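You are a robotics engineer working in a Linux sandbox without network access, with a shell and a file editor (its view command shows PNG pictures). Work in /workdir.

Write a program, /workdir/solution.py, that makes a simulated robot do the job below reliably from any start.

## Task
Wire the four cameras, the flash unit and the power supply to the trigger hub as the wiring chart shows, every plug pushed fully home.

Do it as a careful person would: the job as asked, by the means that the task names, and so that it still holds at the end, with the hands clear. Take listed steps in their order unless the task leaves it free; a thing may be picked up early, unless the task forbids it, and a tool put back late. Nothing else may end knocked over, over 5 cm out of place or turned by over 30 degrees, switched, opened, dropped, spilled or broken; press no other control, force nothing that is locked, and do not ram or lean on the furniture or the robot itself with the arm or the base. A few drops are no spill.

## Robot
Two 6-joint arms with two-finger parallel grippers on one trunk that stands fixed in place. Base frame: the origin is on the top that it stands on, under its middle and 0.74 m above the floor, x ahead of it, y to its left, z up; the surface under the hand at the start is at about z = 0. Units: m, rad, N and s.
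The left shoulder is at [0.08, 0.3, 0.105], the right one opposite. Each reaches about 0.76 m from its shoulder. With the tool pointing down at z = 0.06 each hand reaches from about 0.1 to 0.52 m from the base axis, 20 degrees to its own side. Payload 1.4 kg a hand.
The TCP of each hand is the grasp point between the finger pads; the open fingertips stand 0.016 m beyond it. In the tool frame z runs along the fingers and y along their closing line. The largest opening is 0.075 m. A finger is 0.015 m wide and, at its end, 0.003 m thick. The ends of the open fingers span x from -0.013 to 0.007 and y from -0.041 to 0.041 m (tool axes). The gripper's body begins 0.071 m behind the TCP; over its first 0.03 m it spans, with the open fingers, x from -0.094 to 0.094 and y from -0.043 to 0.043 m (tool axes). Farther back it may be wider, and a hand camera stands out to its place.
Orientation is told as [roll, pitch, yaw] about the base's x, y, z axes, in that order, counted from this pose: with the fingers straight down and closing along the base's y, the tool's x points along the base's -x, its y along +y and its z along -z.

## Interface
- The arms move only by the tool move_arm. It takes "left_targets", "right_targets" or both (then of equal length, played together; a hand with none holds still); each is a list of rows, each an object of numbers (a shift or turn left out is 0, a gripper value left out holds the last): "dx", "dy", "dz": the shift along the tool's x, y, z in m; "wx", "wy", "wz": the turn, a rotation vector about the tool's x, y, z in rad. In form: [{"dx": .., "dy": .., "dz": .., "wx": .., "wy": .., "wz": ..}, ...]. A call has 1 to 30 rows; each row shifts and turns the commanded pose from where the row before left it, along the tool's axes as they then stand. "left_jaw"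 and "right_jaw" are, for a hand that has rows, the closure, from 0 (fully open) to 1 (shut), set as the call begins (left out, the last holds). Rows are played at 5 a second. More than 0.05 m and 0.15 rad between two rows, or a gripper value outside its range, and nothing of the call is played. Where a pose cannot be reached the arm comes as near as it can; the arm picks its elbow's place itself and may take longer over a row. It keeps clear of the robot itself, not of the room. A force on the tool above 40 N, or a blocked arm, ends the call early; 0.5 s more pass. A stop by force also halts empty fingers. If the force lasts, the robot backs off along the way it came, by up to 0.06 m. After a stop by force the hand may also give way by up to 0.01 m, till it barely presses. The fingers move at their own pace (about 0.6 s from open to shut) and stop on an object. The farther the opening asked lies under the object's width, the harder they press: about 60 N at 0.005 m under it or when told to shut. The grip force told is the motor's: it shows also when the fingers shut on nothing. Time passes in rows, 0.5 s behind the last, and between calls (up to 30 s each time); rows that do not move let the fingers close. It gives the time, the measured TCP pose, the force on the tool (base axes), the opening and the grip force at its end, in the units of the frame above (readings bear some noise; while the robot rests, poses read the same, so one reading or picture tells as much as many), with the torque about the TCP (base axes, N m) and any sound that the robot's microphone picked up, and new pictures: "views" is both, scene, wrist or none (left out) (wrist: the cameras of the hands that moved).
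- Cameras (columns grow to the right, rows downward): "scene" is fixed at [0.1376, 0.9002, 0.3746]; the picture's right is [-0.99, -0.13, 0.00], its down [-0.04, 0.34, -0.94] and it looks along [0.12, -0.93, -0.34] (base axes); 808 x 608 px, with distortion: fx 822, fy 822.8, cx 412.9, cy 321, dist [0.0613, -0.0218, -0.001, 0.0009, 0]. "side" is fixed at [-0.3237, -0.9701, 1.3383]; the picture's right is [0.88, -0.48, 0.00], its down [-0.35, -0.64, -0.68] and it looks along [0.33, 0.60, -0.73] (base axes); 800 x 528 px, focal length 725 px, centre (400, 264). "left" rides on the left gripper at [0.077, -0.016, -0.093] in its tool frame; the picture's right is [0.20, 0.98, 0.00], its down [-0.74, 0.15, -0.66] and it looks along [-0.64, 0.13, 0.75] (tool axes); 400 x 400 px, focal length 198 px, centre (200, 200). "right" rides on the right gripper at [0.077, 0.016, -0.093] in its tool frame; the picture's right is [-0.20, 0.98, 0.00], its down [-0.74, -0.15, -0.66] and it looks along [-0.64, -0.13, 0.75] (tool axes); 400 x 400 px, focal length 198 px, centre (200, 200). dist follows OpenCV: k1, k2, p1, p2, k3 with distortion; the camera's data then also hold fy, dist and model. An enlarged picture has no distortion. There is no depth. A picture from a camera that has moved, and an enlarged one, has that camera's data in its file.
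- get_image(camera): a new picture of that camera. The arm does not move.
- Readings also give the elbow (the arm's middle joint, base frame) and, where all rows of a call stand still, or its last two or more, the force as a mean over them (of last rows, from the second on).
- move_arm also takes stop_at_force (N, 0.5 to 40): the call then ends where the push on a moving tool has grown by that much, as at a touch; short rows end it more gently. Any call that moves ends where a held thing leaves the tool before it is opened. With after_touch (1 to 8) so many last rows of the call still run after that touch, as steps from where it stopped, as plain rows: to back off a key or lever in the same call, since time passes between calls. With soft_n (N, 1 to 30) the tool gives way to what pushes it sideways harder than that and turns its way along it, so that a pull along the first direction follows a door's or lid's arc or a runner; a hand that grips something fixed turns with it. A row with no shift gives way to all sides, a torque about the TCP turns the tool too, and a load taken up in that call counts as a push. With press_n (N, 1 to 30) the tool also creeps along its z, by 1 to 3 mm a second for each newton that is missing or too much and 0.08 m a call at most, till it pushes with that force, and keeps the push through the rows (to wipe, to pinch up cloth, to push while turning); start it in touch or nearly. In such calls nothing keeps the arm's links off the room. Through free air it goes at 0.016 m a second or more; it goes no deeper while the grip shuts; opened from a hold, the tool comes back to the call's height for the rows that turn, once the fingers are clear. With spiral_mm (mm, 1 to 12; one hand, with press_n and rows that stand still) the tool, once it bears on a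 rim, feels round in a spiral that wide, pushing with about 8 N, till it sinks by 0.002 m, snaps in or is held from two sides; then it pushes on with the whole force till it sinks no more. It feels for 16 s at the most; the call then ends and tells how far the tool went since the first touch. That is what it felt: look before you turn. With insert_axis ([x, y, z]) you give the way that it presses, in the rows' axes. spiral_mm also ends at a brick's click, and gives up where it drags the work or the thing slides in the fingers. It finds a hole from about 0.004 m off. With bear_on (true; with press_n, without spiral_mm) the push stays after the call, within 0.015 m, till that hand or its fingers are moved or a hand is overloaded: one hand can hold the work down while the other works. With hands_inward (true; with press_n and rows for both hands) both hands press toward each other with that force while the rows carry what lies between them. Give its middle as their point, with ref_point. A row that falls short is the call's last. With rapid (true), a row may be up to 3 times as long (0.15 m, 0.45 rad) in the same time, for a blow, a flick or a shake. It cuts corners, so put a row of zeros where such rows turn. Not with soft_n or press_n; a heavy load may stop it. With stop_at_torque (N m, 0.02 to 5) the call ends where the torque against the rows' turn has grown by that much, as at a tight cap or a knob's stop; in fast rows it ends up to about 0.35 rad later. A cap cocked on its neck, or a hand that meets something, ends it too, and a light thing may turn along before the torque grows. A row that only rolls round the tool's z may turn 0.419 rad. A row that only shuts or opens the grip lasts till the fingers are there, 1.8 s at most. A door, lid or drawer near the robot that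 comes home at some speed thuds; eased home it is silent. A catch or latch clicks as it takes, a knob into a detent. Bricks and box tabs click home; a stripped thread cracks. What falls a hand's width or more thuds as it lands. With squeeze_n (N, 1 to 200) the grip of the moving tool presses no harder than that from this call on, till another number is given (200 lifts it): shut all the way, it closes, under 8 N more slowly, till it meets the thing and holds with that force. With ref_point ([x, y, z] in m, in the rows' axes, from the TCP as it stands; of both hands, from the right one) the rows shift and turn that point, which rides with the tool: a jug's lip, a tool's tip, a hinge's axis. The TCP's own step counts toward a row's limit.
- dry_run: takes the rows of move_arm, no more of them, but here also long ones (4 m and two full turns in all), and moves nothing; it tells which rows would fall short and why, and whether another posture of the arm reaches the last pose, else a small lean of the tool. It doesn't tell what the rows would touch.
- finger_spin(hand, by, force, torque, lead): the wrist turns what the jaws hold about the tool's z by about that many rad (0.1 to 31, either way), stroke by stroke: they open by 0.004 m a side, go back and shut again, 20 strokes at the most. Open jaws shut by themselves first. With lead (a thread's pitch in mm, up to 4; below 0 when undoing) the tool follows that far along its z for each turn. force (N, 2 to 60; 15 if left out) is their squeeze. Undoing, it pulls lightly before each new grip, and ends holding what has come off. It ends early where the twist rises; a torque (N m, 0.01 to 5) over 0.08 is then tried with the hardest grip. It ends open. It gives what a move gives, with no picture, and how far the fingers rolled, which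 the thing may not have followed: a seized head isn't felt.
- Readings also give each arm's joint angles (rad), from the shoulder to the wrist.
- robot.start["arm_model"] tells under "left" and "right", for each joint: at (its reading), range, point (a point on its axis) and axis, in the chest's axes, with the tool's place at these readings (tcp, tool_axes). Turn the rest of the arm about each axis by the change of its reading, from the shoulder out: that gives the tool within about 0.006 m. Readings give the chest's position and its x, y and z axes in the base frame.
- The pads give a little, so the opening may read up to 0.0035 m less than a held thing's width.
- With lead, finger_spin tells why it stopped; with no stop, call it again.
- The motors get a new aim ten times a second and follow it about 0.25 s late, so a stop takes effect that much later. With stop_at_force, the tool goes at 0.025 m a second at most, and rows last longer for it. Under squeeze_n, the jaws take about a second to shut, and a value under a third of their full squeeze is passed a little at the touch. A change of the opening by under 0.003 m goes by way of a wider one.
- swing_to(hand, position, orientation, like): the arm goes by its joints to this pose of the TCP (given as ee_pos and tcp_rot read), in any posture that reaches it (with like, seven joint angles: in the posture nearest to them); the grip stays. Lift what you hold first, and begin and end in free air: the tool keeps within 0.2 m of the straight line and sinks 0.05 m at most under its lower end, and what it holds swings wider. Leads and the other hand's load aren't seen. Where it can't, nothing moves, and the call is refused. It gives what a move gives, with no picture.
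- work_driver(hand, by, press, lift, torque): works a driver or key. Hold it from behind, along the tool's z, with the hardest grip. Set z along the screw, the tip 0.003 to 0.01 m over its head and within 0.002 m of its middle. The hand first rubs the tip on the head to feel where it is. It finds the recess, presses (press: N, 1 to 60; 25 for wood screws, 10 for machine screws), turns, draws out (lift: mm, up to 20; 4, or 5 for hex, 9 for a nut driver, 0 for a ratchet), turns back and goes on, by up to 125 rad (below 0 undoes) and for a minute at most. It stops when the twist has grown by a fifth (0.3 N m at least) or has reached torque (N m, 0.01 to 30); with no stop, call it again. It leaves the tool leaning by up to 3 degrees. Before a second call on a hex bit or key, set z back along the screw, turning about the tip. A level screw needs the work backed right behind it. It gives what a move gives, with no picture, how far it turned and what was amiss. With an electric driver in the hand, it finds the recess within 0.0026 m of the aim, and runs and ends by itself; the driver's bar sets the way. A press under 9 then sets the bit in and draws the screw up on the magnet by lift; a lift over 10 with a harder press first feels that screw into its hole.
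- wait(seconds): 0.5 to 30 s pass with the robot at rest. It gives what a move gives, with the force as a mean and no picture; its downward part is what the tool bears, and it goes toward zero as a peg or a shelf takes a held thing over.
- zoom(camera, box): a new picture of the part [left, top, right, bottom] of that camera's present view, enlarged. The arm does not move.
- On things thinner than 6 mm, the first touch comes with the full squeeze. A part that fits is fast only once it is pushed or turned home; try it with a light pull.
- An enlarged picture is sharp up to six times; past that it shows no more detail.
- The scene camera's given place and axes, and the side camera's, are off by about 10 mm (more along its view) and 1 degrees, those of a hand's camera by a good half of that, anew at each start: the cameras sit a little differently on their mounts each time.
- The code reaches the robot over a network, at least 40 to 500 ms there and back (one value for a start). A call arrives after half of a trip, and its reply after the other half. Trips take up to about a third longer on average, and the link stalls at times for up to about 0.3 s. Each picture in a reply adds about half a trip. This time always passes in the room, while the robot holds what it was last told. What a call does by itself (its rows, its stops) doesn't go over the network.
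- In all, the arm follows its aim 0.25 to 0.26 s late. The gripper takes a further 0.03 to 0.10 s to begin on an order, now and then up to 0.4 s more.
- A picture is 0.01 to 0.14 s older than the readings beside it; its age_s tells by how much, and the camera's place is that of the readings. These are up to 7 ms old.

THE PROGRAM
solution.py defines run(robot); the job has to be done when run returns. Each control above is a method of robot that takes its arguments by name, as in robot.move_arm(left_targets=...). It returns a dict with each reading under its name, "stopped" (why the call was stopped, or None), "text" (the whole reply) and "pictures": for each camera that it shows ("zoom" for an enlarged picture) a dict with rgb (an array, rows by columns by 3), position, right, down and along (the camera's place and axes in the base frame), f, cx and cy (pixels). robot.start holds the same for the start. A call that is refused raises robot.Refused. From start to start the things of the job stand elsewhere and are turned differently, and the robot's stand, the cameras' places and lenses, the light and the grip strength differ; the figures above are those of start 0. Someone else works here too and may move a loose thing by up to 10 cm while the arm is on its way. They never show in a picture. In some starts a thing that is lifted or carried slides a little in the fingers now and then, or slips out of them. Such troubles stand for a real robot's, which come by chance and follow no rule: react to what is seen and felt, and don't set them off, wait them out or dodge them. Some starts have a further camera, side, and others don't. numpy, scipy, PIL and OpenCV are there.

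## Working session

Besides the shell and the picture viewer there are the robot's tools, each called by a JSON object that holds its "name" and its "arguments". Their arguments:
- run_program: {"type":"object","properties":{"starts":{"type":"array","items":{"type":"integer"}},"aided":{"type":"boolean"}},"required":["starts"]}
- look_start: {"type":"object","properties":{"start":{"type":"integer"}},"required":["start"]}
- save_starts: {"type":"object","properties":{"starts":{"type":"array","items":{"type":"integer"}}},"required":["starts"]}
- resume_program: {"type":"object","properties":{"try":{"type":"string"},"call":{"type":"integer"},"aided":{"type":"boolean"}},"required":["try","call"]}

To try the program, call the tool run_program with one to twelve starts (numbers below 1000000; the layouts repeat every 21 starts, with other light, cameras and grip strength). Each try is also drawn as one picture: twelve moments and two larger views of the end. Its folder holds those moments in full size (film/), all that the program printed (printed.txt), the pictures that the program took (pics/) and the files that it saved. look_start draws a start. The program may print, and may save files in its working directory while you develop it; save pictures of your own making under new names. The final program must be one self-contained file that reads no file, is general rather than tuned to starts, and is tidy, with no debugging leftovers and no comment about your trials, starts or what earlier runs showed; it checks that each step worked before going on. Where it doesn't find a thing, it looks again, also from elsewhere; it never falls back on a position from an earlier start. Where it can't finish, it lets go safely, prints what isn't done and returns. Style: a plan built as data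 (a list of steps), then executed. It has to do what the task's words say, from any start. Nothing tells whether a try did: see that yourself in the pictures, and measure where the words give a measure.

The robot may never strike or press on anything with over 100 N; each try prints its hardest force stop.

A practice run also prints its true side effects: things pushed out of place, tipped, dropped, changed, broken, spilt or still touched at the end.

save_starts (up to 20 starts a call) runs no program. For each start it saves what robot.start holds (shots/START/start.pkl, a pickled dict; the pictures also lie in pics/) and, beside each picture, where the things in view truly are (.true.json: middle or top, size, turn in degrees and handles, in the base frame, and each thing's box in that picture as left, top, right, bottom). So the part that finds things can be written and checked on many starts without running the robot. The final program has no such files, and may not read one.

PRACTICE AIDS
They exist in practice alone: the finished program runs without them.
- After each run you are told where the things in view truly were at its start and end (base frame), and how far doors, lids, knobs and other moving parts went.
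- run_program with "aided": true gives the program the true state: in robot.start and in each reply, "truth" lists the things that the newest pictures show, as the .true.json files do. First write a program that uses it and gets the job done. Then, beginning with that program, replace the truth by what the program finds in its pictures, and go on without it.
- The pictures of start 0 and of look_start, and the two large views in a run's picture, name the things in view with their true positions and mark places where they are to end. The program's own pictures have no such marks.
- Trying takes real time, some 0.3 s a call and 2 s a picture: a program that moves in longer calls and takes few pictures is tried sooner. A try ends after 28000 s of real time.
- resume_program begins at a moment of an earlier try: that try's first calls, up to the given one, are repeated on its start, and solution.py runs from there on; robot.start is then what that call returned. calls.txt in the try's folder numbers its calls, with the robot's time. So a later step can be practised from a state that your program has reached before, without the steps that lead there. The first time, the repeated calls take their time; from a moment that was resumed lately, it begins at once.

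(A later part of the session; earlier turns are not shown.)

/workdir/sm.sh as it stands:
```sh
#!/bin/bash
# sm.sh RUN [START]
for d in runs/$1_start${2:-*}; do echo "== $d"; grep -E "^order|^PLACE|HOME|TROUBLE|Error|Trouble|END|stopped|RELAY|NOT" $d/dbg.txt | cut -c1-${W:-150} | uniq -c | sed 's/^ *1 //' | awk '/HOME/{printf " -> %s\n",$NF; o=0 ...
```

{"name": "run_program", "arguments": {"starts": [63,64,66,67,68,69,82,74,65,70,72,73]}}

```text
start 63: the program ran to its end; ended at 1152 s after 645 calls; force stops 0; side effects: none; picture: runs/033_start63/film.png
truly, at the start (base frame, m): power lead middle [0.245, 0.35, 0.003]; power plug middle [0.329, 0.421, 0.006], turned -68.0 degrees; power plug middle [0.355, 0.358, 0.006], turned -68.0 degrees; sync lead middle [0.253, -0.32, 0.003]; sync plug middle [0.356, -0.275, 0.006], turned -84.0 degrees; sync plug middle [0.362, -0.343, 0.006], turned -84.0 degrees; data lead middle [0.176, 0.259, 0.003]; data plug middle [0.284, 0.237, 0.006], turned -120.0 degrees; data plug middle [0.25, 0.178, 0.006], turned -120.0 degrees; data lead middle [0.216, 0.138, 0.003]; data plug middle [0.327, 0.121, 0.006], turned -122.0 degrees; data plug middle [0.291, 0.063, 0.006], turned -122.0 degrees; data lead middle [0.279, 0.052, 0.003]; data plug middle [0.387, 0.037, 0.006], turned -116.0 degrees; data plug middle [0.358, -0.024, 0.006], turned -116.0 degrees; data lead middle [0.256, -0.184, 0.003]
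truly, at the end (base frame, m): power lead middle [0.329, 0.239, 0.028]; power plug middle [0.421, 0.34, 0.049], turned -90.0 degrees; power plug middle [0.421, 0.14, 0.049], turned -90.0 degrees; sync lead middle [0.328, -0.159, 0.029]; sync plug middle [0.423, -0.06, 0.05], turned -90.0 degrees; sync plug middle [0.423, -0.26, 0.049], turned -91.0 degrees; data lead middle [0.325, 0.184, 0.026]; data plug middle [0.421, 0.268, 0.049], turned -90.0 degrees; data plug middle [0.421, 0.1, 0.05], turned -90.0 degrees; data lead middle [0.324, 0.126, 0.026]; data plug middle [0.421, 0.205, 0.05], turned -90.0 degrees; data plug middle [0.421, 0.06, 0.05], turned -90.0 degrees; data lead middle [0.322, -0.075, 0.024]; data plug middle [0.421, -0.02, 0.049], turned -90.0 degrees; data plug middle [0.421, -0.125, 0.05], turned -90.0 degrees; data lead middle [0.331, -0.084, 0.028]
All six leads are plugged in.

start 64: the program ran to its end; ended at 1392 s after 713 calls; force stops 0; side effects: none; picture: runs/033_start64/film.png
truly, at the start (base frame, m): power lead middle [0.277, 0.259, 0.004]; power plug middle [0.384, 0.283, 0.006], turned -95.0 degrees; power plug middle [0.377, 0.216, 0.006], turned -95.0 degrees; sync lead middle [0.196, -0.233, 0.003]; sync plug middle [0.307, -0.251, 0.006], turned -117.0 degrees; sync plug middle [0.276, -0.312, 0.006], turned -117.0 degrees; data lead middle [0.211, 0.23, 0.003]; data plug middle [0.319, 0.252, 0.006], turned -97.0 degrees; data plug middle [0.311, 0.185, 0.006], turned -97.0 degrees; data lead middle [0.285, 0.14, 0.003]; data plug middle [0.399, 0.138, 0.006], turned -116.0 degrees; data plug middle [0.369, 0.077, 0.006], turned -116.0 degrees; data lead middle [0.224, -0.013, 0.005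]; data plug middle [0.334, 0.017, 0.006], turned -94.0 degrees; data plug middle [0.322, -0.049, 0.006], turned -91.0 degrees; data lead middle [0.198, -0.104, 0.004]
truly, at the end (base frame, m): power lead middle [0.329, 0.24, 0.029]; power plug middle [0.421, 0.34, 0.05], turned -90.0 degrees; power plug middle [0.42, 0.14, 0.05], turned -90.0 degrees; sync lead middle [0.328, -0.159, 0.03]; sync plug middle [0.423, -0.06, 0.05], turned -90.0 degrees; sync plug middle [0.423, -0.26, 0.049], turned -90.0 degrees; data lead middle [0.326, 0.183, 0.027]; data plug middle [0.421, 0.268, 0.05], turned -90.0 degrees; data plug middle [0.421, 0.1, 0.05], turned -90.0 degrees; data lead middle [0.324, 0.123, 0.025]; data plug middle [0.421, 0.205, 0.05], turned -90.0 degrees; data plug middle [0.421, 0.06, 0.05], turned -90.0 degrees; data lead middle [0.321, -0.074, 0.025]; data plug middle [0.421, -0.02, 0.05], turned -90.0 degrees; data plug middle [0.421, -0.125, 0.05], turned -90.0 degrees; data lead middle [0.331, -0.083, 0.029]
All six leads are plugged in.

start 66: the program ran to its end; ended at 1448 s after 799 calls; force stops 0; side effects: none; picture: runs/033_start66/film.png
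truly, at the start (base frame, m): power lead middle [0.342, 0.419, 0.003]; power plug middle [0.446, 0.455, 0.006], turned -89.0 degrees; power plug middle [0.447, 0.387, 0.006], turned -89.0 degrees; sync lead middle [0.233, -0.321, 0.003]; sync plug middle [0.329, -0.263, 0.006], turned -76.0 degrees; sync plug middle [0.345, -0.329, 0.006], turned -76.0 degrees; data lead middle [0.277, 0.152, 0.004]; data plug middle [0.34, 0.241, 0.006], turned -54.0 degrees; data plug middle [0.38, 0.186, 0.006], turned -53.0 degrees; data lead middle [0.256, 0.117, 0.004]; data plug middle [0.364, 0.115, 0.006], turned -109.0 degrees; data plug middle [0.345, 0.054, 0.006], turned -109.0 degrees; data lead middle [0.307, 0.038, 0.003]; data plug middle [0.411, 0.072, 0.006], turned -90.0 degrees; data plug middle [0.411, 0.004, 0.006], turned -90.0 degrees; data lead middle [0.261, -0.165, 0.003]
truly, at the end (base frame, m): power lead middle [0.329, 0.24, 0.029]; power plug middle [0.421, 0.34, 0.049], turned -90.0 degrees; power plug middle [0.421, 0.14, 0.05], turned -90.0 degrees; sync lead middle [0.329, -0.159, 0.028]; sync plug middle [0.423, -0.06, 0.05], turned -90.0 degrees; sync plug middle [0.423, -0.26, 0.049], turned -90.0 degrees; data lead middle [0.325, 0.183, 0.027]; data plug middle [0.421, 0.268, 0.05], turned -90.0 degrees; data plug middle [0.421, 0.1, 0.05], turned -90.0 degrees; data lead middle [0.324, 0.133, 0.025]; data plug middle [0.421, 0.205, 0.05], turned -90.0 degrees; data plug middle [0.421, 0.06, 0.05], turned -90.0 degrees; data lead middle [0.321, -0.073, 0.024]; data plug middle [0.421, -0.02, 0.05], turned -90.0 degrees; data plug middle [0.421, -0.125, 0.049], turned -91.0 degrees; data lead middle [0.334, -0.076, 0.031]
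plug in the other end of the lead of the blue camera: the plug sits too deep in the fingers
All six leads are plugged in.

start 67: the program ran to its end; ended at 1279 s after 728 calls; force stops 0; side effects: none; picture: runs/033_start67/film.png
truly, at the start (base frame, m): power lead middle [0.228, 0.423, 0.003]; power plug middle [0.334, 0.394, 0.006], turned -124.0 degrees; power plug middle [0.296, 0.337, 0.006], turned -122.0 degrees; sync lead middle [0.261, -0.239, 0.003]; sync plug middle [0.36, -0.187, 0.006], turned -80.0 degrees; sync plug middle [0.371, -0.254, 0.006], turned -80.0 degrees; data lead middle [0.287, 0.327, 0.003]; data plug middle [0.395, 0.342, 0.006], turned -101.0 degrees; data plug middle [0.383, 0.275, 0.006], turned -100.0 degrees; data lead middle [0.23, 0.153, 0.004]; data plug middle [0.31, 0.23, 0.006], turned -64.0 degrees; data plug middle [0.338, 0.167, 0.006], turned -63.0 degrees; data lead middle [0.266, 0.09, 0.004]; data plug middle [0.373, 0.118, 0.006], turned -94.0 degrees; data plug middle [0.368, 0.051, 0.006], turned -94.0 degrees; data lead middle [0.207, -0.057, 0.003]
truly, at the end (base frame, m): power lead middle [0.329, 0.34, 0.028]; power plug middle [0.421, 0.44, 0.049], turned -90.0 degrees; power plug middle [0.421, 0.24, 0.05], turned -90.0 degrees; sync lead middle [0.328, -0.06, 0.031]; sync plug middle [0.423, 0.04, 0.05], turned -90.0 degrees; sync plug middle [0.423, -0.16, 0.05], turned -91.0 degrees; data lead middle [0.326, 0.285, 0.024]; data plug middle [0.421, 0.368, 0.05], turned -90.0 degrees; data plug middle [0.421, 0.2, 0.05], turned -90.0 degrees; data lead middle [0.325, 0.223, 0.025]; data plug middle [0.421, 0.305, 0.05], turned -90.0 degrees; data plug middle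 [0.421, 0.16, 0.05], turned -90.0 degrees; data lead middle [0.357, 0.085, 0.043]; data plug middle [0.421, 0.08, 0.05], turned -90.0 degrees; data plug middle [0.421, -0.025, 0.05], turned -90.0 degrees; data lead middle [0.331, 0.016, 0.026]
All six leads are plugged in.

start 68: the program ran to its end; ended at 1517 s after 771 calls; force stops 0; side effects: none; picture: runs/033_start68/film.png
truly, at the start (base frame, m): power lead middle [0.205, 0.285, 0.004]; power plug middle [0.309, 0.32, 0.006], turned -91.0 degrees; power plug middle [0.31, 0.251, 0.006], turned -90.0 degrees; sync lead middle [0.249, -0.243, 0.003]; sync plug middle [0.361, -0.246, 0.006], turned -109.0 degrees; sync plug middle [0.338, -0.31, 0.006], turned -109.0 degrees; data lead middle [0.294, 0.229, 0.003]; data plug middle [0.403, 0.24, 0.006], turned -102.0 degrees; data plug middle [0.389, 0.174, 0.006], turned -102.0 degrees; data lead middle [0.238, 0.144, 0.03]; data plug middle [0.352, 0.147, 0.009], turned -20.0 degrees; data plug middle [0.291, 0.058, 0.012], turned -52.0 degrees; data lead middle [0.248, 0.029, 0.003]; data plug middle [0.353, -0.004, 0.006], turned -124.0 degrees; data plug middle [0.313, -0.058, 0.006], turned -126.0 degrees; data lead middle [0.303, -0.155, 0.003]
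truly, at the end (base frame, m): power lead middle [0.329, 0.24, 0.029]; power plug middle [0.421, 0.34, 0.049], turned -90.0 degrees; power plug middle [0.421, 0.14, 0.05], turned -90.0 degrees; sync lead middle [0.328, -0.159, 0.032]; sync plug middle [0.423, -0.06, 0.05], turned -90.0 degrees; sync plug middle [0.423, -0.26, 0.05], turned -91.0 degrees; data lead middle [0.325, 0.185, 0.026]; data plug middle [0.421, 0.268, 0.05], turned -90.0 degrees; data plug middle [0.421, 0.1, 0.049], turned -90.0 degrees; data lead middle [0.324, 0.133, 0.025]; data plug middle [0.421, 0.205, 0.05], turned -90.0 degrees; data plug middle [0.421, 0.06, 0.05], turned -90.0 degrees; data lead middle [0.322, -0.074, 0.025]; data plug middle [0.421, -0.02, 0.05], turned -90.0 degrees; data plug middle [0.421, -0.125, 0.05], turned -90.0 degrees; data lead middle [0.329, -0.084, 0.031]
plug in one end of the lead of the blue camera: the plug sits too deep in the fingers
plug in one end of the lead of the blue camera: the plug sits too deep in the fingers
All six leads are plugged in.

start 69: the program ran to its end; ended at 1289 s after 715 calls; force stops 0; side effects: none; picture: runs/033_start69/film.png
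truly, at the start (base frame, m): power lead middle [0.234, 0.338, 0.003]; power plug middle [0.328, 0.394, 0.006], turned -76.0 degrees; power plug middle [0.344, 0.33, 0.006], turned -82.0 degrees; sync lead middle [0.273, -0.335, 0.003]; sync plug middle [0.364, -0.27, 0.006], turned -73.0 degrees; sync plug middle [0.385, -0.335, 0.006], turned -73.0 degrees; data lead middle [0.225, 0.239, 0.003]; data plug middle [0.321, 0.28, 0.006], turned -86.0 degrees; data plug middle [0.336, 0.219, 0.006], turned -89.0 degrees; data lead middle [0.24, 0.067, 0.004]; data plug middle [0.328, 0.133, 0.006], turned -71.0 degrees; data plug middle [0.349, 0.069, 0.006], turned -72.0 degrees; data lead middle [0.216, 0.002, 0.004]; data plug middle [0.326, 0.001, 0.006], turned -107.0 degrees; data plug middle [0.303, -0.063, 0.006], turned -109.0 degrees; data lead middle [0.327, -0.089, 0.003]
truly, at the end (base frame, m): power lead middle [0.329, 0.239, 0.03]; power plug middle [0.421, 0.34, 0.05], turned -90.0 degrees; power plug middle [0.421, 0.14, 0.05], turned -90.0 degrees; sync lead middle [0.329, -0.159, 0.029]; sync plug middle [0.423, -0.06, 0.05], turned -90.0 degrees; sync plug middle [0.423, -0.26, 0.05], turned -91.0 degrees; data lead middle [0.325, 0.184, 0.027]; data plug middle [0.421, 0.268, 0.05], turned -90.0 degrees; data plug middle [0.421, 0.1, 0.05], turned -90.0 degrees; data lead middle [0.341, 0.093, 0.035]; data plug middle [0.421, 0.205, 0.05], turned -89.0 degrees; data plug middle [0.421, 0.06, 0.05], turned -89.0 degrees; data lead middle [0.36, -0.048, 0.032]; data plug middle [0.341, -0.126, 0.007], turned 159.0 degrees; data plug middle [0.421, -0.125, 0.05], turned -90.0 degrees; data lead middle [0.34, -0.1, 0.027]
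plug in one end of the lead of the blue camera: the fingers did not get hold of the plug alone
plug in the other end of the lead of the yellow camera: a pose is out of the left arm's reach
make sure that every plug is still home: a pose is out of the left arm's reach
make sure that every plug is still home: a pose is out of the left arm's reach
make sure that every plug is still home: a pose is out of the left arm's reach
make sure that every plug is still home: a pose is out of the left arm's reach
make sure that every plug is still home: a pose is out of the left arm's reach
make sure that every plug is still home: a pose is out of the left arm's reach
make sure that every plug is still home: a pose is out of the left arm's reach
make sure that every plug is still home: a pose is out of the left arm's reach
make sure that every plug is still home: a pose is out of the left arm's reach
make sure that every plug is still home: a pose is out of the left arm's reach
make sure that every plug is still home: a pose is out of the left arm's reach
make sure that every plug is still home: a pose is out of the left arm's reach
make sure that every plug is still home: a pose is out of the left arm's reach
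make sure that every plug is still home: a pose is out of the left arm's reach
make sure that every plug is still home: a pose is out of the left arm's reach
make sure that every plug is still home: a pose is out of the left arm's reach
Not done: make sure that every plug is still home

start 82: the program ran to its end; ended at 1303 s after 677 calls; force stops 0; side effects: none; picture: runs/033_start82/film.png
truly, at the start (base frame, m): power lead middle [0.273, 0.349, 0.003]; power plug middle [0.38, 0.376, 0.006], turned -94.0 degrees; power plug middle [0.375, 0.308, 0.006], turned -94.0 degrees; sync lead middle [0.183, -0.255, 0.003]; sync plug middle [0.295, -0.244, 0.006], turned -102.0 degrees; sync plug middle [0.28, -0.311, 0.006], turned -102.0 degrees; data lead middle [0.194, 0.249, 0.004]; data plug middle [0.303, 0.253, 0.006], turned -106.0 degrees; data plug middle [0.286, 0.188, 0.006], turned -107.0 degrees; data lead middle [0.267, 0.179, 0.003]; data plug middle [0.376, 0.191, 0.006], turned -102.0 degrees; data plug middle [0.361, 0.124, 0.006], turned -102.0 degrees; data lead middle [0.283, 0.02, 0.003]; data plug middle [0.386, 0.057, 0.006], turned -89.0 degrees; data plug middle [0.388, -0.011, 0.006], turned -89.0 degrees; data lead middle [0.179, -0.119, 0.003]
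truly, at the end (base frame, m): power lead middle [0.328, 0.24, 0.03]; power plug middle [0.421, 0.34, 0.049], turned -90.0 degrees; power plug middle [0.421, 0.14, 0.049], turned -90.0 degrees; sync lead middle [0.328, -0.159, 0.03]; sync plug middle [0.423, -0.06, 0.05], turned -90.0 degrees; sync plug middle [0.423, -0.26, 0.049], turned -91.0 degrees; data lead middle [0.326, 0.173, 0.028]; data plug middle [0.421, 0.268, 0.05], turned -90.0 degrees; data plug middle [0.421, 0.1, 0.05], turned -90.0 degrees; data lead middle [0.326, 0.149, 0.026]; data plug middle [0.421, 0.205, 0.05], turned -90.0 degrees; data plug middle [0.421, 0.06, 0.05], turned -91.0 degrees; data lead middle [0.321, -0.071, 0.025]; data plug middle [0.421, -0.02, 0.05], turned -90.0 degrees; data plug middle [0.421, -0.125, 0.05], turned -90.0 degrees; data lead middle [0.33, -0.084, 0.029]
plug in the other end of the lead of the blue camera: the fingers do not hold the plug by its sides
All six leads are plugged in.

start 74: the program ran to its end; ended at 1342 s after 697 calls; force stops 0; side effects: none; picture: runs/033_start74/film.png
truly, at the start (base frame, m): power lead middle [0.206, 0.323, 0.029]; power plug middle [0.296, 0.383, 0.006], turned 17.0 degrees; power plug middle [0.305, 0.302, 0.01], turned -13.0 degrees; sync lead middle [0.257, -0.306, 0.003]; sync plug middle [0.357, -0.256, 0.006], turned -82.0 degrees; sync plug middle [0.367, -0.324, 0.006], turned -82.0 degrees; data lead middle [0.247, 0.249, 0.003]; data plug middle [0.355, 0.27, 0.006], turned -97.0 degrees; data plug middle [0.346, 0.203, 0.006], turned -96.0 degrees; data lead middle [0.221, 0.089, 0.004]; data plug middle [0.321, 0.133, 0.006], turned -84.0 degrees; data plug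 middle [0.328, 0.067, 0.006], turned -84.0 degrees; data lead middle [0.279, 0.025, 0.003]; data plug middle [0.388, 0.023, 0.006], turned -107.0 degrees; data plug middle [0.367, -0.041, 0.006], turned -109.0 degrees; data lead middle [0.288, -0.152, 0.003]
truly, at the end (base frame, m): power lead middle [0.328, 0.241, 0.036]; power plug middle [0.421, 0.34, 0.05], turned -90.0 degrees; power plug middle [0.421, 0.14, 0.05], turned -163.0 degrees; sync lead middle [0.329, -0.159, 0.029]; sync plug middle [0.423, -0.06, 0.05], turned -90.0 degrees; sync plug middle [0.423, -0.26, 0.05], turned -91.0 degrees; data lead middle [0.325, 0.184, 0.028]; data plug middle [0.421, 0.268, 0.05], turned -90.0 degrees; data plug middle [0.421, 0.1, 0.05], turned -90.0 degrees; data lead middle [0.324, 0.129, 0.025]; data plug middle [0.421, 0.205, 0.05], turned -90.0 degrees; data plug middle [0.421, 0.06, 0.05], turned -90.0 degrees; data lead middle [0.323, -0.079, 0.022]; data plug middle [0.421, -0.02, 0.05], turned -90.0 degrees; data plug middle [0.421, -0.125, 0.049], turned -90.0 degrees; data lead middle [0.331, -0.085, 0.027]
All six leads are plugged in.

start 65: the program ran to its end; ended at 1236 s after 641 calls; force stops 0; side effects: none; picture: runs/033_start65/film.png
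truly, at the start (base frame, m): power lead middle [0.273, 0.405, 0.003]; power plug middle [0.382, 0.396, 0.006], turned -113.0 degrees; power plug middle [0.355, 0.334, 0.006], turned -113.0 degrees; sync lead middle [0.305, -0.397, 0.003]; sync plug middle [0.366, -0.304, 0.006], turned -51.0 degrees; sync plug middle [0.409, -0.357, 0.006], turned -51.0 degrees; data lead middle [0.231, 0.227, 0.003]; data plug middle [0.328, 0.278, 0.006], turned -80.0 degrees; data plug middle [0.34, 0.211, 0.006], turned -80.0 degrees; data lead middle [0.266, 0.056, 0.003]; data plug middle [0.347, 0.131, 0.006], turned -65.0 degrees; data plug middle [0.375, 0.069, 0.006], turned -65.0 degrees; data lead middle [0.241, -0.06, 0.003]; data plug middle [0.331, 0.001, 0.006], turned -74.0 degrees; data plug middle [0.35, -0.064, 0.006], turned -74.0 degrees; data lead middle [0.213, -0.195, 0.003]
truly, at the end (base frame, m): power lead middle [0.329, 0.24, 0.029]; power plug middle [0.421, 0.34, 0.049], turned -90.0 degrees; power plug middle [0.421, 0.14, 0.05], turned -90.0 degrees; sync lead middle [0.328, -0.159, 0.032]; sync plug middle [0.423, -0.06, 0.05], turned -90.0 degrees; sync plug middle [0.423, -0.26, 0.05], turned -90.0 degrees; data lead middle [0.325, 0.184, 0.027]; data plug middle [0.421, 0.268, 0.05], turned -90.0 degrees; data plug middle [0.421, 0.1, 0.05], turned -90.0 degrees; data lead middle [0.324, 0.132, 0.025]; data plug middle [0.421, 0.205, 0.05], turned -90.0 degrees; data plug middle [0.421, 0.06, 0.05], turned -90.0 degrees; data lead middle [0.33, -0.083, 0.03]; data plug middle [0.421, 0.02, 0.05], turned -90.0 degrees; data plug middle [0.421, -0.188, 0.05], turned -90.0 degrees; data lead middle [0.321, -0.073, 0.026]
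All six leads are plugged in.

start 70: the program ran to its end; ended at 1254 s after 687 calls; force stops 0; side effects: none; picture: runs/033_start70/film.png
truly, at the start (base frame, m): power lead middle [0.278, 0.301, 0.003]; power plug middle [0.387, 0.316, 0.006], turned -100.0 degrees; power plug middle [0.375, 0.249, 0.006], turned -100.0 degrees; sync lead middle [0.288, -0.321, 0.003]; sync plug middle [0.392, -0.267, 0.006], turned -90.0 degrees; sync plug middle [0.392, -0.335, 0.006], turned -90.0 degrees; data lead middle [0.272, 0.077, 0.003]; data plug middle [0.348, 0.156, 0.006], turned -62.0 degrees; data plug middle [0.38, 0.097, 0.006], turned -61.0 degrees; data lead middle [0.215, -0.025, 0.003]; data plug middle [0.312, 0.026, 0.006], turned -76.0 degrees; data plug middle [0.323, -0.039, 0.006], turned -80.0 degrees; data lead middle [0.326, -0.065, 0.003]; data plug middle [0.41, 0.011, 0.006], turned -107.0 degrees; data plug middle [0.39, -0.055, 0.006], turned -107.0 degrees; data lead middle [0.207, -0.262, 0.003]
truly, at the end (base frame, m): power lead middle [0.329, 0.14, 0.028]; power plug middle [0.421, 0.24, 0.05], turned -90.0 degrees; power plug middle [0.421, 0.04, 0.049], turned -90.0 degrees; sync lead middle [0.33, -0.266, 0.027]; sync plug middle [0.423, -0.16, 0.05], turned -90.0 degrees; sync plug middle [0.423, -0.36, 0.05], turned -90.0 degrees; data lead middle [0.358, 0.108, 0.037]; data plug middle [0.421, 0.168, 0.05], turned -90.0 degrees; data plug middle [0.421, 0.0, 0.049], turned -91.0 degrees; data lead middle [0.324, 0.031, 0.025]; data plug middle [0.421, 0.105, 0.05], turned -90.0 degrees; data plug middle [0.421, -0.04, 0.05], turned -90.0 degrees; data lead middle [0.34, -0.204, 0.032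]; data plug middle [0.421, -0.08, 0.05], turned -90.0 degrees; data plug middle [0.421, -0.288, 0.05], turned -90.0 degrees; data lead middle [0.321, -0.169, 0.024]
All six leads are plugged in.

start 72: the program ran to its end; ended at 1444 s after 818 calls; force stops 0; side effects: none; picture: runs/033_start72/film.png
truly, at the start (base frame, m): power lead middle [0.312, 0.191, 0.003]; power plug middle [0.418, 0.198, 0.006], turned -98.0 degrees; power plug middle [0.408, 0.131, 0.006], turned -98.0 degrees; sync lead middle [0.325, -0.47, 0.003]; sync plug middle [0.418, -0.406, 0.006], turned -73.0 degrees; sync plug middle [0.437, -0.471, 0.006], turned -73.0 degrees; data lead middle [0.194, 0.128, 0.004]; data plug middle [0.304, 0.141, 0.006], turned -101.0 degrees; data plug middle [0.289, 0.074, 0.006], turned -100.0 degrees; data lead middle [0.267, 0.068, 0.003]; data plug middle [0.37, 0.031, 0.006], turned -128.0 degrees; data plug middle [0.328, -0.022, 0.006], turned -128.0 degrees; data lead middle [0.285, -0.075, 0.003]; data plug middle [0.394, -0.035, 0.006], turned -103.0 degrees; data plug middle [0.378, -0.102, 0.006], turned -103.0 degrees; data lead middle [0.28, -0.276, 0.003]
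truly, at the end (base frame, m): power lead middle [0.328, 0.145, 0.03]; power plug middle [0.421, 0.24, 0.049], turned -89.0 degrees; power plug middle [0.421, 0.04, 0.05], turned -90.0 degrees; sync lead middle [0.328, -0.259, 0.03]; sync plug middle [0.423, -0.16, 0.05], turned -90.0 degrees; sync plug middle [0.423, -0.36, 0.05], turned -91.0 degrees; data lead middle [0.325, 0.083, 0.028]; data plug middle [0.421, 0.168, 0.05], turned -90.0 degrees; data plug middle [0.421, 0.0, 0.05], turned -90.0 degrees; data lead middle [0.324, 0.034, 0.025]; data plug middle [0.421, 0.105, 0.05], turned -90.0 degrees; data plug middle [0.421, -0.04, 0.05], turned -90.0 degrees; data lead middle [0.333, -0.196, 0.029]; data plug middle [0.421, -0.08, 0.05], turned -90.0 degrees; data plug middle [0.421, -0.288, 0.05], turned -90.0 degrees; data lead middle [0.321, -0.173, 0.024]
plug in the other end of the lead of the red camera: the fingers did not get hold of the plug alone
All six leads are plugged in.

start 73: the program ran to its end; ended at 1417 s after 770 calls; force stops 0; side effects: none; picture: runs/033_start73/film.png
truly, at the start (base frame, m): power lead middle [0.24, 0.261, 0.003]; power plug middle [0.33, 0.324, 0.006], turned -73.0 degrees; power plug middle [0.349, 0.259, 0.006], turned -73.0 degrees; sync lead middle [0.174, -0.379, 0.003]; sync plug middle [0.274, -0.328, 0.006], turned -81.0 degrees; sync plug middle [0.285, -0.395, 0.006], turned -81.0 degrees; data lead middle [0.226, 0.09, 0.003]; data plug middle [0.298, 0.173, 0.006], turned -59.0 degrees; data plug middle [0.333, 0.114, 0.006], turned -59.0 degrees; data lead middle [0.283, -0.017, 0.003]; data plug middle [0.387, 0.019, 0.006], turned -89.0 degrees; data plug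 middle [0.388, -0.049, 0.006], turned -89.0 degrees; data lead middle [0.208, -0.142, 0.004]; data plug middle [0.311, -0.102, 0.006], turned -88.0 degrees; data plug middle [0.314, -0.17, 0.006], turned -87.0 degrees; data lead middle [0.298, -0.19, 0.003]
truly, at the end (base frame, m): power lead middle [0.329, 0.14, 0.029]; power plug middle [0.421, 0.24, 0.049], turned -90.0 degrees; power plug middle [0.421, 0.04, 0.05], turned -90.0 degrees; sync lead middle [0.328, -0.259, 0.032]; sync plug middle [0.423, -0.16, 0.05], turned -90.0 degrees; sync plug middle [0.423, -0.36, 0.05], turned -90.0 degrees; data lead middle [0.325, 0.084, 0.027]; data plug middle [0.421, 0.168, 0.05], turned -90.0 degrees; data plug middle [0.421, 0.0, 0.05], turned -90.0 degrees; data lead middle [0.324, 0.032, 0.025]; data plug middle [0.421, 0.105, 0.05], turned -90.0 degrees; data plug middle [0.421, -0.04, 0.05], turned -90.0 degrees; data lead middle [0.33, -0.183, 0.031]; data plug middle [0.421, -0.08, 0.05], turned -90.0 degrees; data plug middle [0.421, -0.288, 0.05], turned -90.0 degrees; data lead middle [0.321, -0.174, 0.025]
plug in one end of the lead of the flash unit: the plug lies otherwise than it seemed
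All six leads are plugged in.
```

```bash
cd /workdir && cp -r src old/src_033 && ./sm.sh 033 69 | cut -c1-260; grep -m1 Refused runs/033_start69/dbg.txt
```

```text
== runs/033_start69
order 10.02 [('green', 92), ('blue', -44), ('yellow', -40), ('flash', -311), ('red', 239), ('power', 352)]
PLACE data [-83.8  27.5   5.5] 20 -> CAM 2 left -0.5 1000 -> 1
RELAY data [-35.  -43.8   5.5] -5 -> [-82.5  -6.3   5.5] 5 left -0.5 0.026 0.0 CAM 3
PLACE data [-123.8  -30.     5.5] -20 -> CAM 4 right -0.5 53 -> 1
PLACE data [-97.5  97.5   5.5] 35 -> camera 2 from the left left -0.5 78 -> 1
RELAY data [-35.  -30.    5.5] -5 -> [-82.5 -17.5   5.5] -3 left -0.5 0.063 0 CAM 3
TROUBLE the fingers did not get hold of the plug alone
RELAY data [-32.5 -27.5   5.5] -10 -> [-82.5 -15.    5.5] -9 left -0.5 0.05 0 CAM 3
PLACE data [-66.3 -66.3   5.5] 5 -> camera 4 from the left right -0.6 6 -> 2
PLACE data [ -58.8 -113.8    5.5] 5 -> CAM 3 right -0.5 54 -> 1
PLACE data [-161.3 -133.8    5.5] -90 -> camera 3 from the left left -0.6 13 -> 1
TROUBLE a pose is out of the left arm's reach
PLACE sync [ -75.  -311.3    6. ] 15 -> FLASH right -0.5 87 -> 1
PLACE sync [ -63.8 -333.8    6. ] -55 -> the flash's SYNC right -0.5 107 -> 1
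PLACE data [-97.5 176.2   5.5] 0 -> CAM 1 left -0.5 19 -> 1
PLACE data [-105.   235.     5.5] 50 -> camera 1 from the left left -0.5 77 -> 1
PLACE power [-88.8 288.7   6. ] 10 -> POWER left -0.5 66 -> 1
PLACE power [-102.5  335.     6. ] 70 -> the supply's OUT left -0.5 114 -> 1
     16 TROUBLE a pose is out of the left arm's reach
NOT DONE 12
END 1253 cpu 84
Refused True
```

View /workdir/runs/033_start69/film.png

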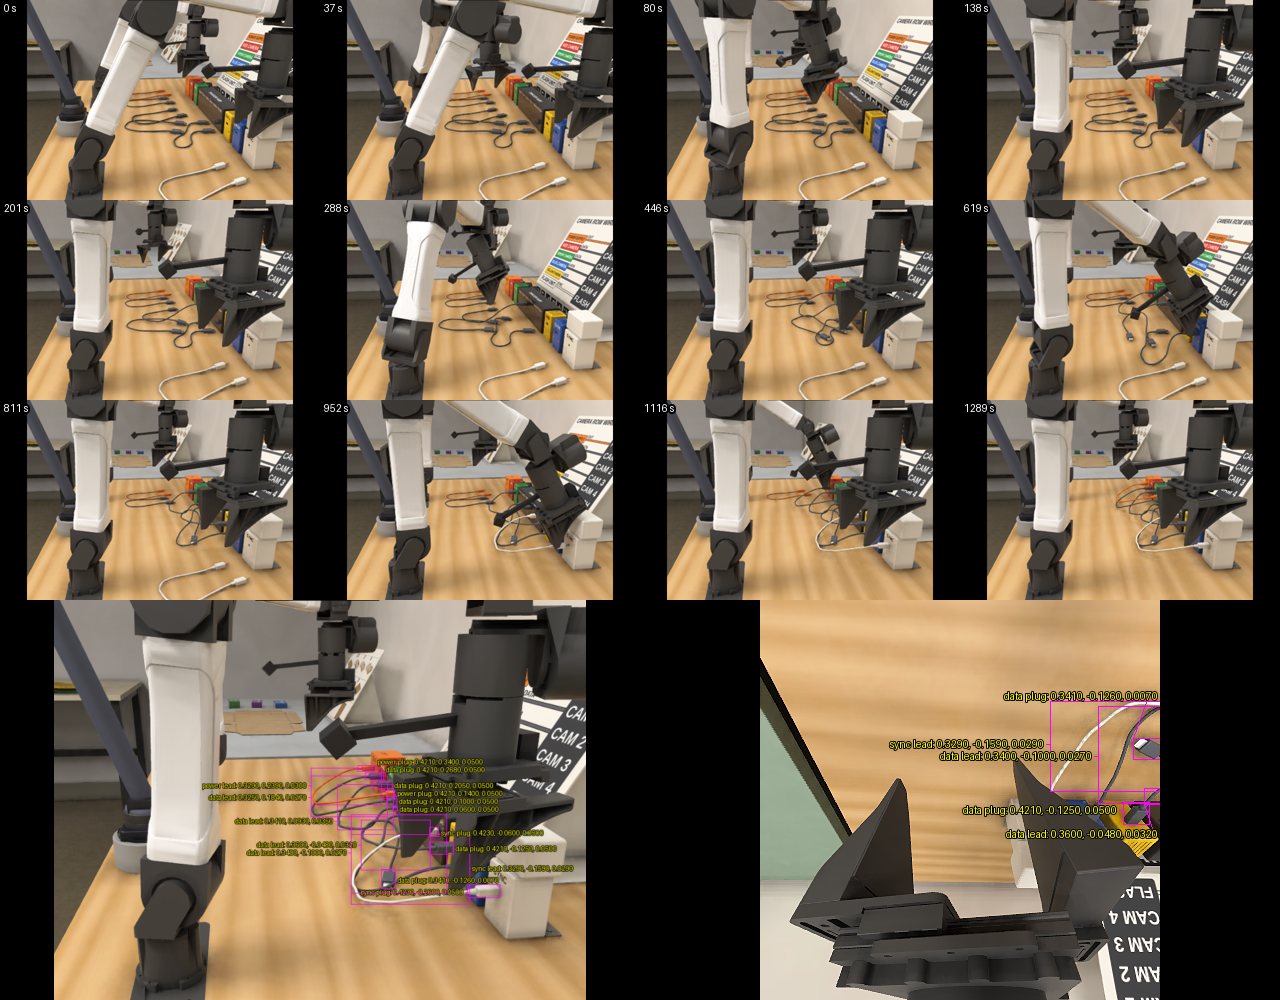

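```bash
cd /workdir && grep -n -A60 "camera 3 from the left" runs/033_start69/dbg.txt | cut -c1-220 | head -70; cat u34.py maps.py
```

```text
134:PLACE data [-161.3 -133.8    5.5] -90 -> camera 3 from the left left -0.6 13
135-   hover [2.3 3.8 1.3] [ 0.8 -1.8 -1. ] z 6.8 [0.52, 0.34, 0.53, 0.34]
136-   parted 0.0 [-18.    0.3  -0. ] [-1.9  1.  -0.3] [-0.5  2.3 -1.1]
137-   down [ 0.4 -1.2  1.2] z 6.2 0.81 [ 0.8 -0.3 -0.1] [ 0.3  0.8 -0.6]
138-   closed 15.6 [-0.3  0.5 -0.1]
139-   held [-0.6  0.1  0.8] [-0.1 -0.4 -0.1] [0.92, 0.85, 0.93, 0.9, 0.86]
140-   held [-0.3  0.   0.2] [-0.  -0.5 -0. ] [0.9, 0.84, 0.9, 0.77, 0.86]
141-      lag 3.4 True [ 1.  -1.   0.3]
142-   held [-0.1 -0.   0. ] [-0.   0.1 -0. ] [0.92, 0.84, 0.92, 0.66, 0.89]
143-   socket [ 0.   1.2 -1.2] 0.82 1.0
144-  try 0 0 0 depth 0.0
145-   line up [-0.4  0.7 -1.6]
146-   line up [-0.3 -0.  -0.8]
147-   touch [3.6 1.3 1.2] [-3.   2.3 -1.2] False
148-     F 5 [   4.  -162.2   49.7] [-10.4  12.6  -6.4] False
149-     F 13 [   7.  -162.    49.5] [-9.3 10.7 -5.7] False
150-     F 18 [  10.9 -161.9   50.2] [ 2.1 -6.6  0.3] True
151:  HOME camera 3 from the left after 1
152-TROUBLE a pose is out of the left arm's reach
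153-      [61 table t=819]
154-leads [(-100, -75, -311, 15, 1.04), (-300, -54, -376, 15, 1.11), (228, -111, 237, 0, 1.13), (60, -98, 177, 0, 1.13), (300, -108, 352, 15, 1.15), (100, -89, 287, 5, 1.14)]
155-PLACE sync [ -75.  -311.3    6. ] 15 -> FLASH right -0.5 87
156-   hover [1.7 1.8 0.8] [-0.9  0.6  2. ] z 6.8 [0.89, 0.89]
157-   down [ 0.9  0.5 -0.3] z 7.0 0.86 [-1.7 -0.6 -1. ] [-0.2 -0.   0.4]
158-   closed 10.9 [-1.   0.2  0.4]
159-   held [-0.6 -0.2  0.5] [ 0.1  0.2 -0. ] [0.8, 0.64, 0.87, 0.41, 0.61]
160-   held [-0.2 -0.1  0.1] [ 0.  -0.1 -0.1] [0.97, 0.83, 0.95, 0.75, 0.74]
161-   held [-0.1 -0.  -0. ] [ 0.   0.1 -0.1] [0.97, 0.84, 0.95, 0.59, 0.75]
162-   socket [0.  0.4 0. ] 0.59 0.97
163-  try 0 0 0 depth -0.5
164-   line up [ 0.3 -0.8 -0.5]
165-   touch [ 4.8 -0.6  1.1] [-3.8 -2.3 -2.8] False
166-     F 5 [   4.8 -100.6   51.9] [1.1 4.6 1. ] False
167-     F 13 [   9.5 -100.4   51.3] [-2.5 -1.9 -3.4] False
168-     F 18 [  13.4 -100.1   51.8] [ 0.1 -0.2 -3.6] True
169-  HOME FLASH after 1
170-   seat [ -0.9 -99.7  50.8] [ 0.5 -0.1 -0.4] [-0.   1.1  0. ] 0.0 0.99
171-      [69 table t=901]
172-leads [(-300, -64, -334, -55, 0.92), (228, -113, 236, 0, 1.13), (60, -98, 177, 0, 1.11), (300, -106, 352, 15, 1.14), (100, -89, 286, 5, 1.13)]
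173-PLACE sync [ -63.8 -333.8    6. ] -55 -> the flash's SYNC right -0.5 107
174-   hover [ 2.3 -0.8  1.3] [-0.8  0.4 -4.1] z 7.3 [0.91, 0.92]
175-   down [ 0.1 -0.3  0.1] z 7.2 0.82 [-1.3 -0.7  0.3] [ 0.1 -0.5  0.1]
176-   closed 11.1 [-1.7 -0.9 -0.6]
177-   held [-0.8 -0.2  0.7] [ 0.1 -0.4 -0. ] [0.8, 0.63, 0.81, 0.51, 0.55]
178-   held [-0.3 -0.1  0. ] [0.  0.9 0. ] [0.61, 0.48, 0.57, 0.3, 0.45]
179-   held [-0.1 -0.  -0. ] [ 0.   0.1 -0. ] [0.78, 0.63, 0.4, 0.57, 0.6]
180-   socket [ 0.  -0.1  0.5] 0.77 1.0
181-  try 0 0 0 depth -0.5
182-   line up [-0.4  0.2 -0.3]
183-   touch [3.2 0.2 1.1] [-1.7 -0.2 -0.8] False
184-     F 5 [   3.1 -299.6   52.2] [ 0.2  0.9 -0.9] False
185-     F 13 [   7.7 -299.8   52. ] [ 3.4  1.6 -1.2] False
186-     F 18 [   8.8 -299.7   51.7] [-3.   0.4 -5. ] False
187-     F 22 [  12.9 -299.6   53.9] [ 3.5  1.4 -1. ] True
188-  HOME the flash's SYNC after 1
189-   seat [  -1.7 -299.3   52.6] [ 1.2 -0.4 -1.5] [-0.4  2.3 -0.4] 0.0 0.72
190-      [77 table t=968]
191-leads [(228, -111, 239, 5, 1.13), (60, -98, 176, 0, 1.14), (300, -109, 352, 15, 1.15), (100, -89, 287, 5, 1.14)]
192-PLACE data [-97.5 176.2   5.5] 0 -> CAM 1 left -0.5 19
193-      lag 3.5 False [ 2.4 -1.1  1.1]
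194-   hover [-0.4  4.3  0. ] [ 1.9 -1.1  1.3] z 5.5 [0.46, 0.32, 0.46, 0.3]
195-   down [ 1. -1.  0.] z 5.9 0.8 [-0.2  0.   0.3] [-0.6  0.5 -0.4]
196-   closed 16.2 [0.2 0.2 0.5]
197-   held [-0.5  0.2  0.6] [ 0.  -0.1 -0. ] [0.88, 0.79, 0.89, 0.85, 0.84]
198-   held [-0.6  0.1  0.3] [-0.  -0.3  0. ] [0.93, 0.82, 0.94, 0.66, 0.86]
199-   held [-0.3 -0.   0.1] [-0.   0.2  0. ] [0.93, 0.86, 0.94, 0.74, 0.86]
200-   socket [ 0.   0.5 -0.7] 0.63 1.0
201-  try 0 0 0 depth 0.0
202-   line up [-0.2 -0.2 -0.9]
203-   touch [2.5 1.5 0.2] [-2.8  0.4 -1.2] False
from dev import *
run=sys.argv[1]; K=kept(run); x0,x1,y0,y1=[float(a)/1000 for a in sys.argv[2:6]]; out=[]
for i in map(int,sys.argv[6:]):
    V=K[i][1]; c=np.array([(x0+x1)/2,(y0+y1)/2,0])
    V=sorted(V,key=lambda v:np.linalg.norm(v.project(c)-(200,150)))[:int(os.environ.get("N",2))]
    for v in V:
        pitch=max(x1-x0,y1-y0)/500
        pts=grid(0.005*UP,np.outer(np.arange(x1,x0,-pitch),AHEAD),np.outer(np.arange(y1,y0,-pitch),LEFT))
        im=cv2.remap(v.rgb,v.project(pts).astype(np.float32),None,cv2.INTER_CUBIC)[...,::-1]; im=np.ascontiguousarray((255*(im/255)**0.6).astype(np.uint8)); cv2.putText(im,str(i),(4,14),0,.5,(0,255,255)); out.append(im)
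mont(out,'v/a.png',int(os.environ.get('C',3)))
from dev import *
from u8 import draw
run=sys.argv[1]; K=kept(run); T=[i for i,e in enumerate(K) if e[0]=='table']
sel=[int(a) for a in sys.argv[2:]] or T
out=[]
for i in sel[:16]:
    e=K[i]; M=TableMap(e[1],*TABLE_AREA); im=np.ascontiguousarray(draw(M,e[3])[55:300,130:800]); cv2.putText(im,str(i),(4,14),0,.5,(0,255,255)); out.append(cv2.resize(im,None,fx=.75,fy=.75,interpolation=cv2.INTER_AREA))
print(T); mont(out,'v/a.png',3)
```

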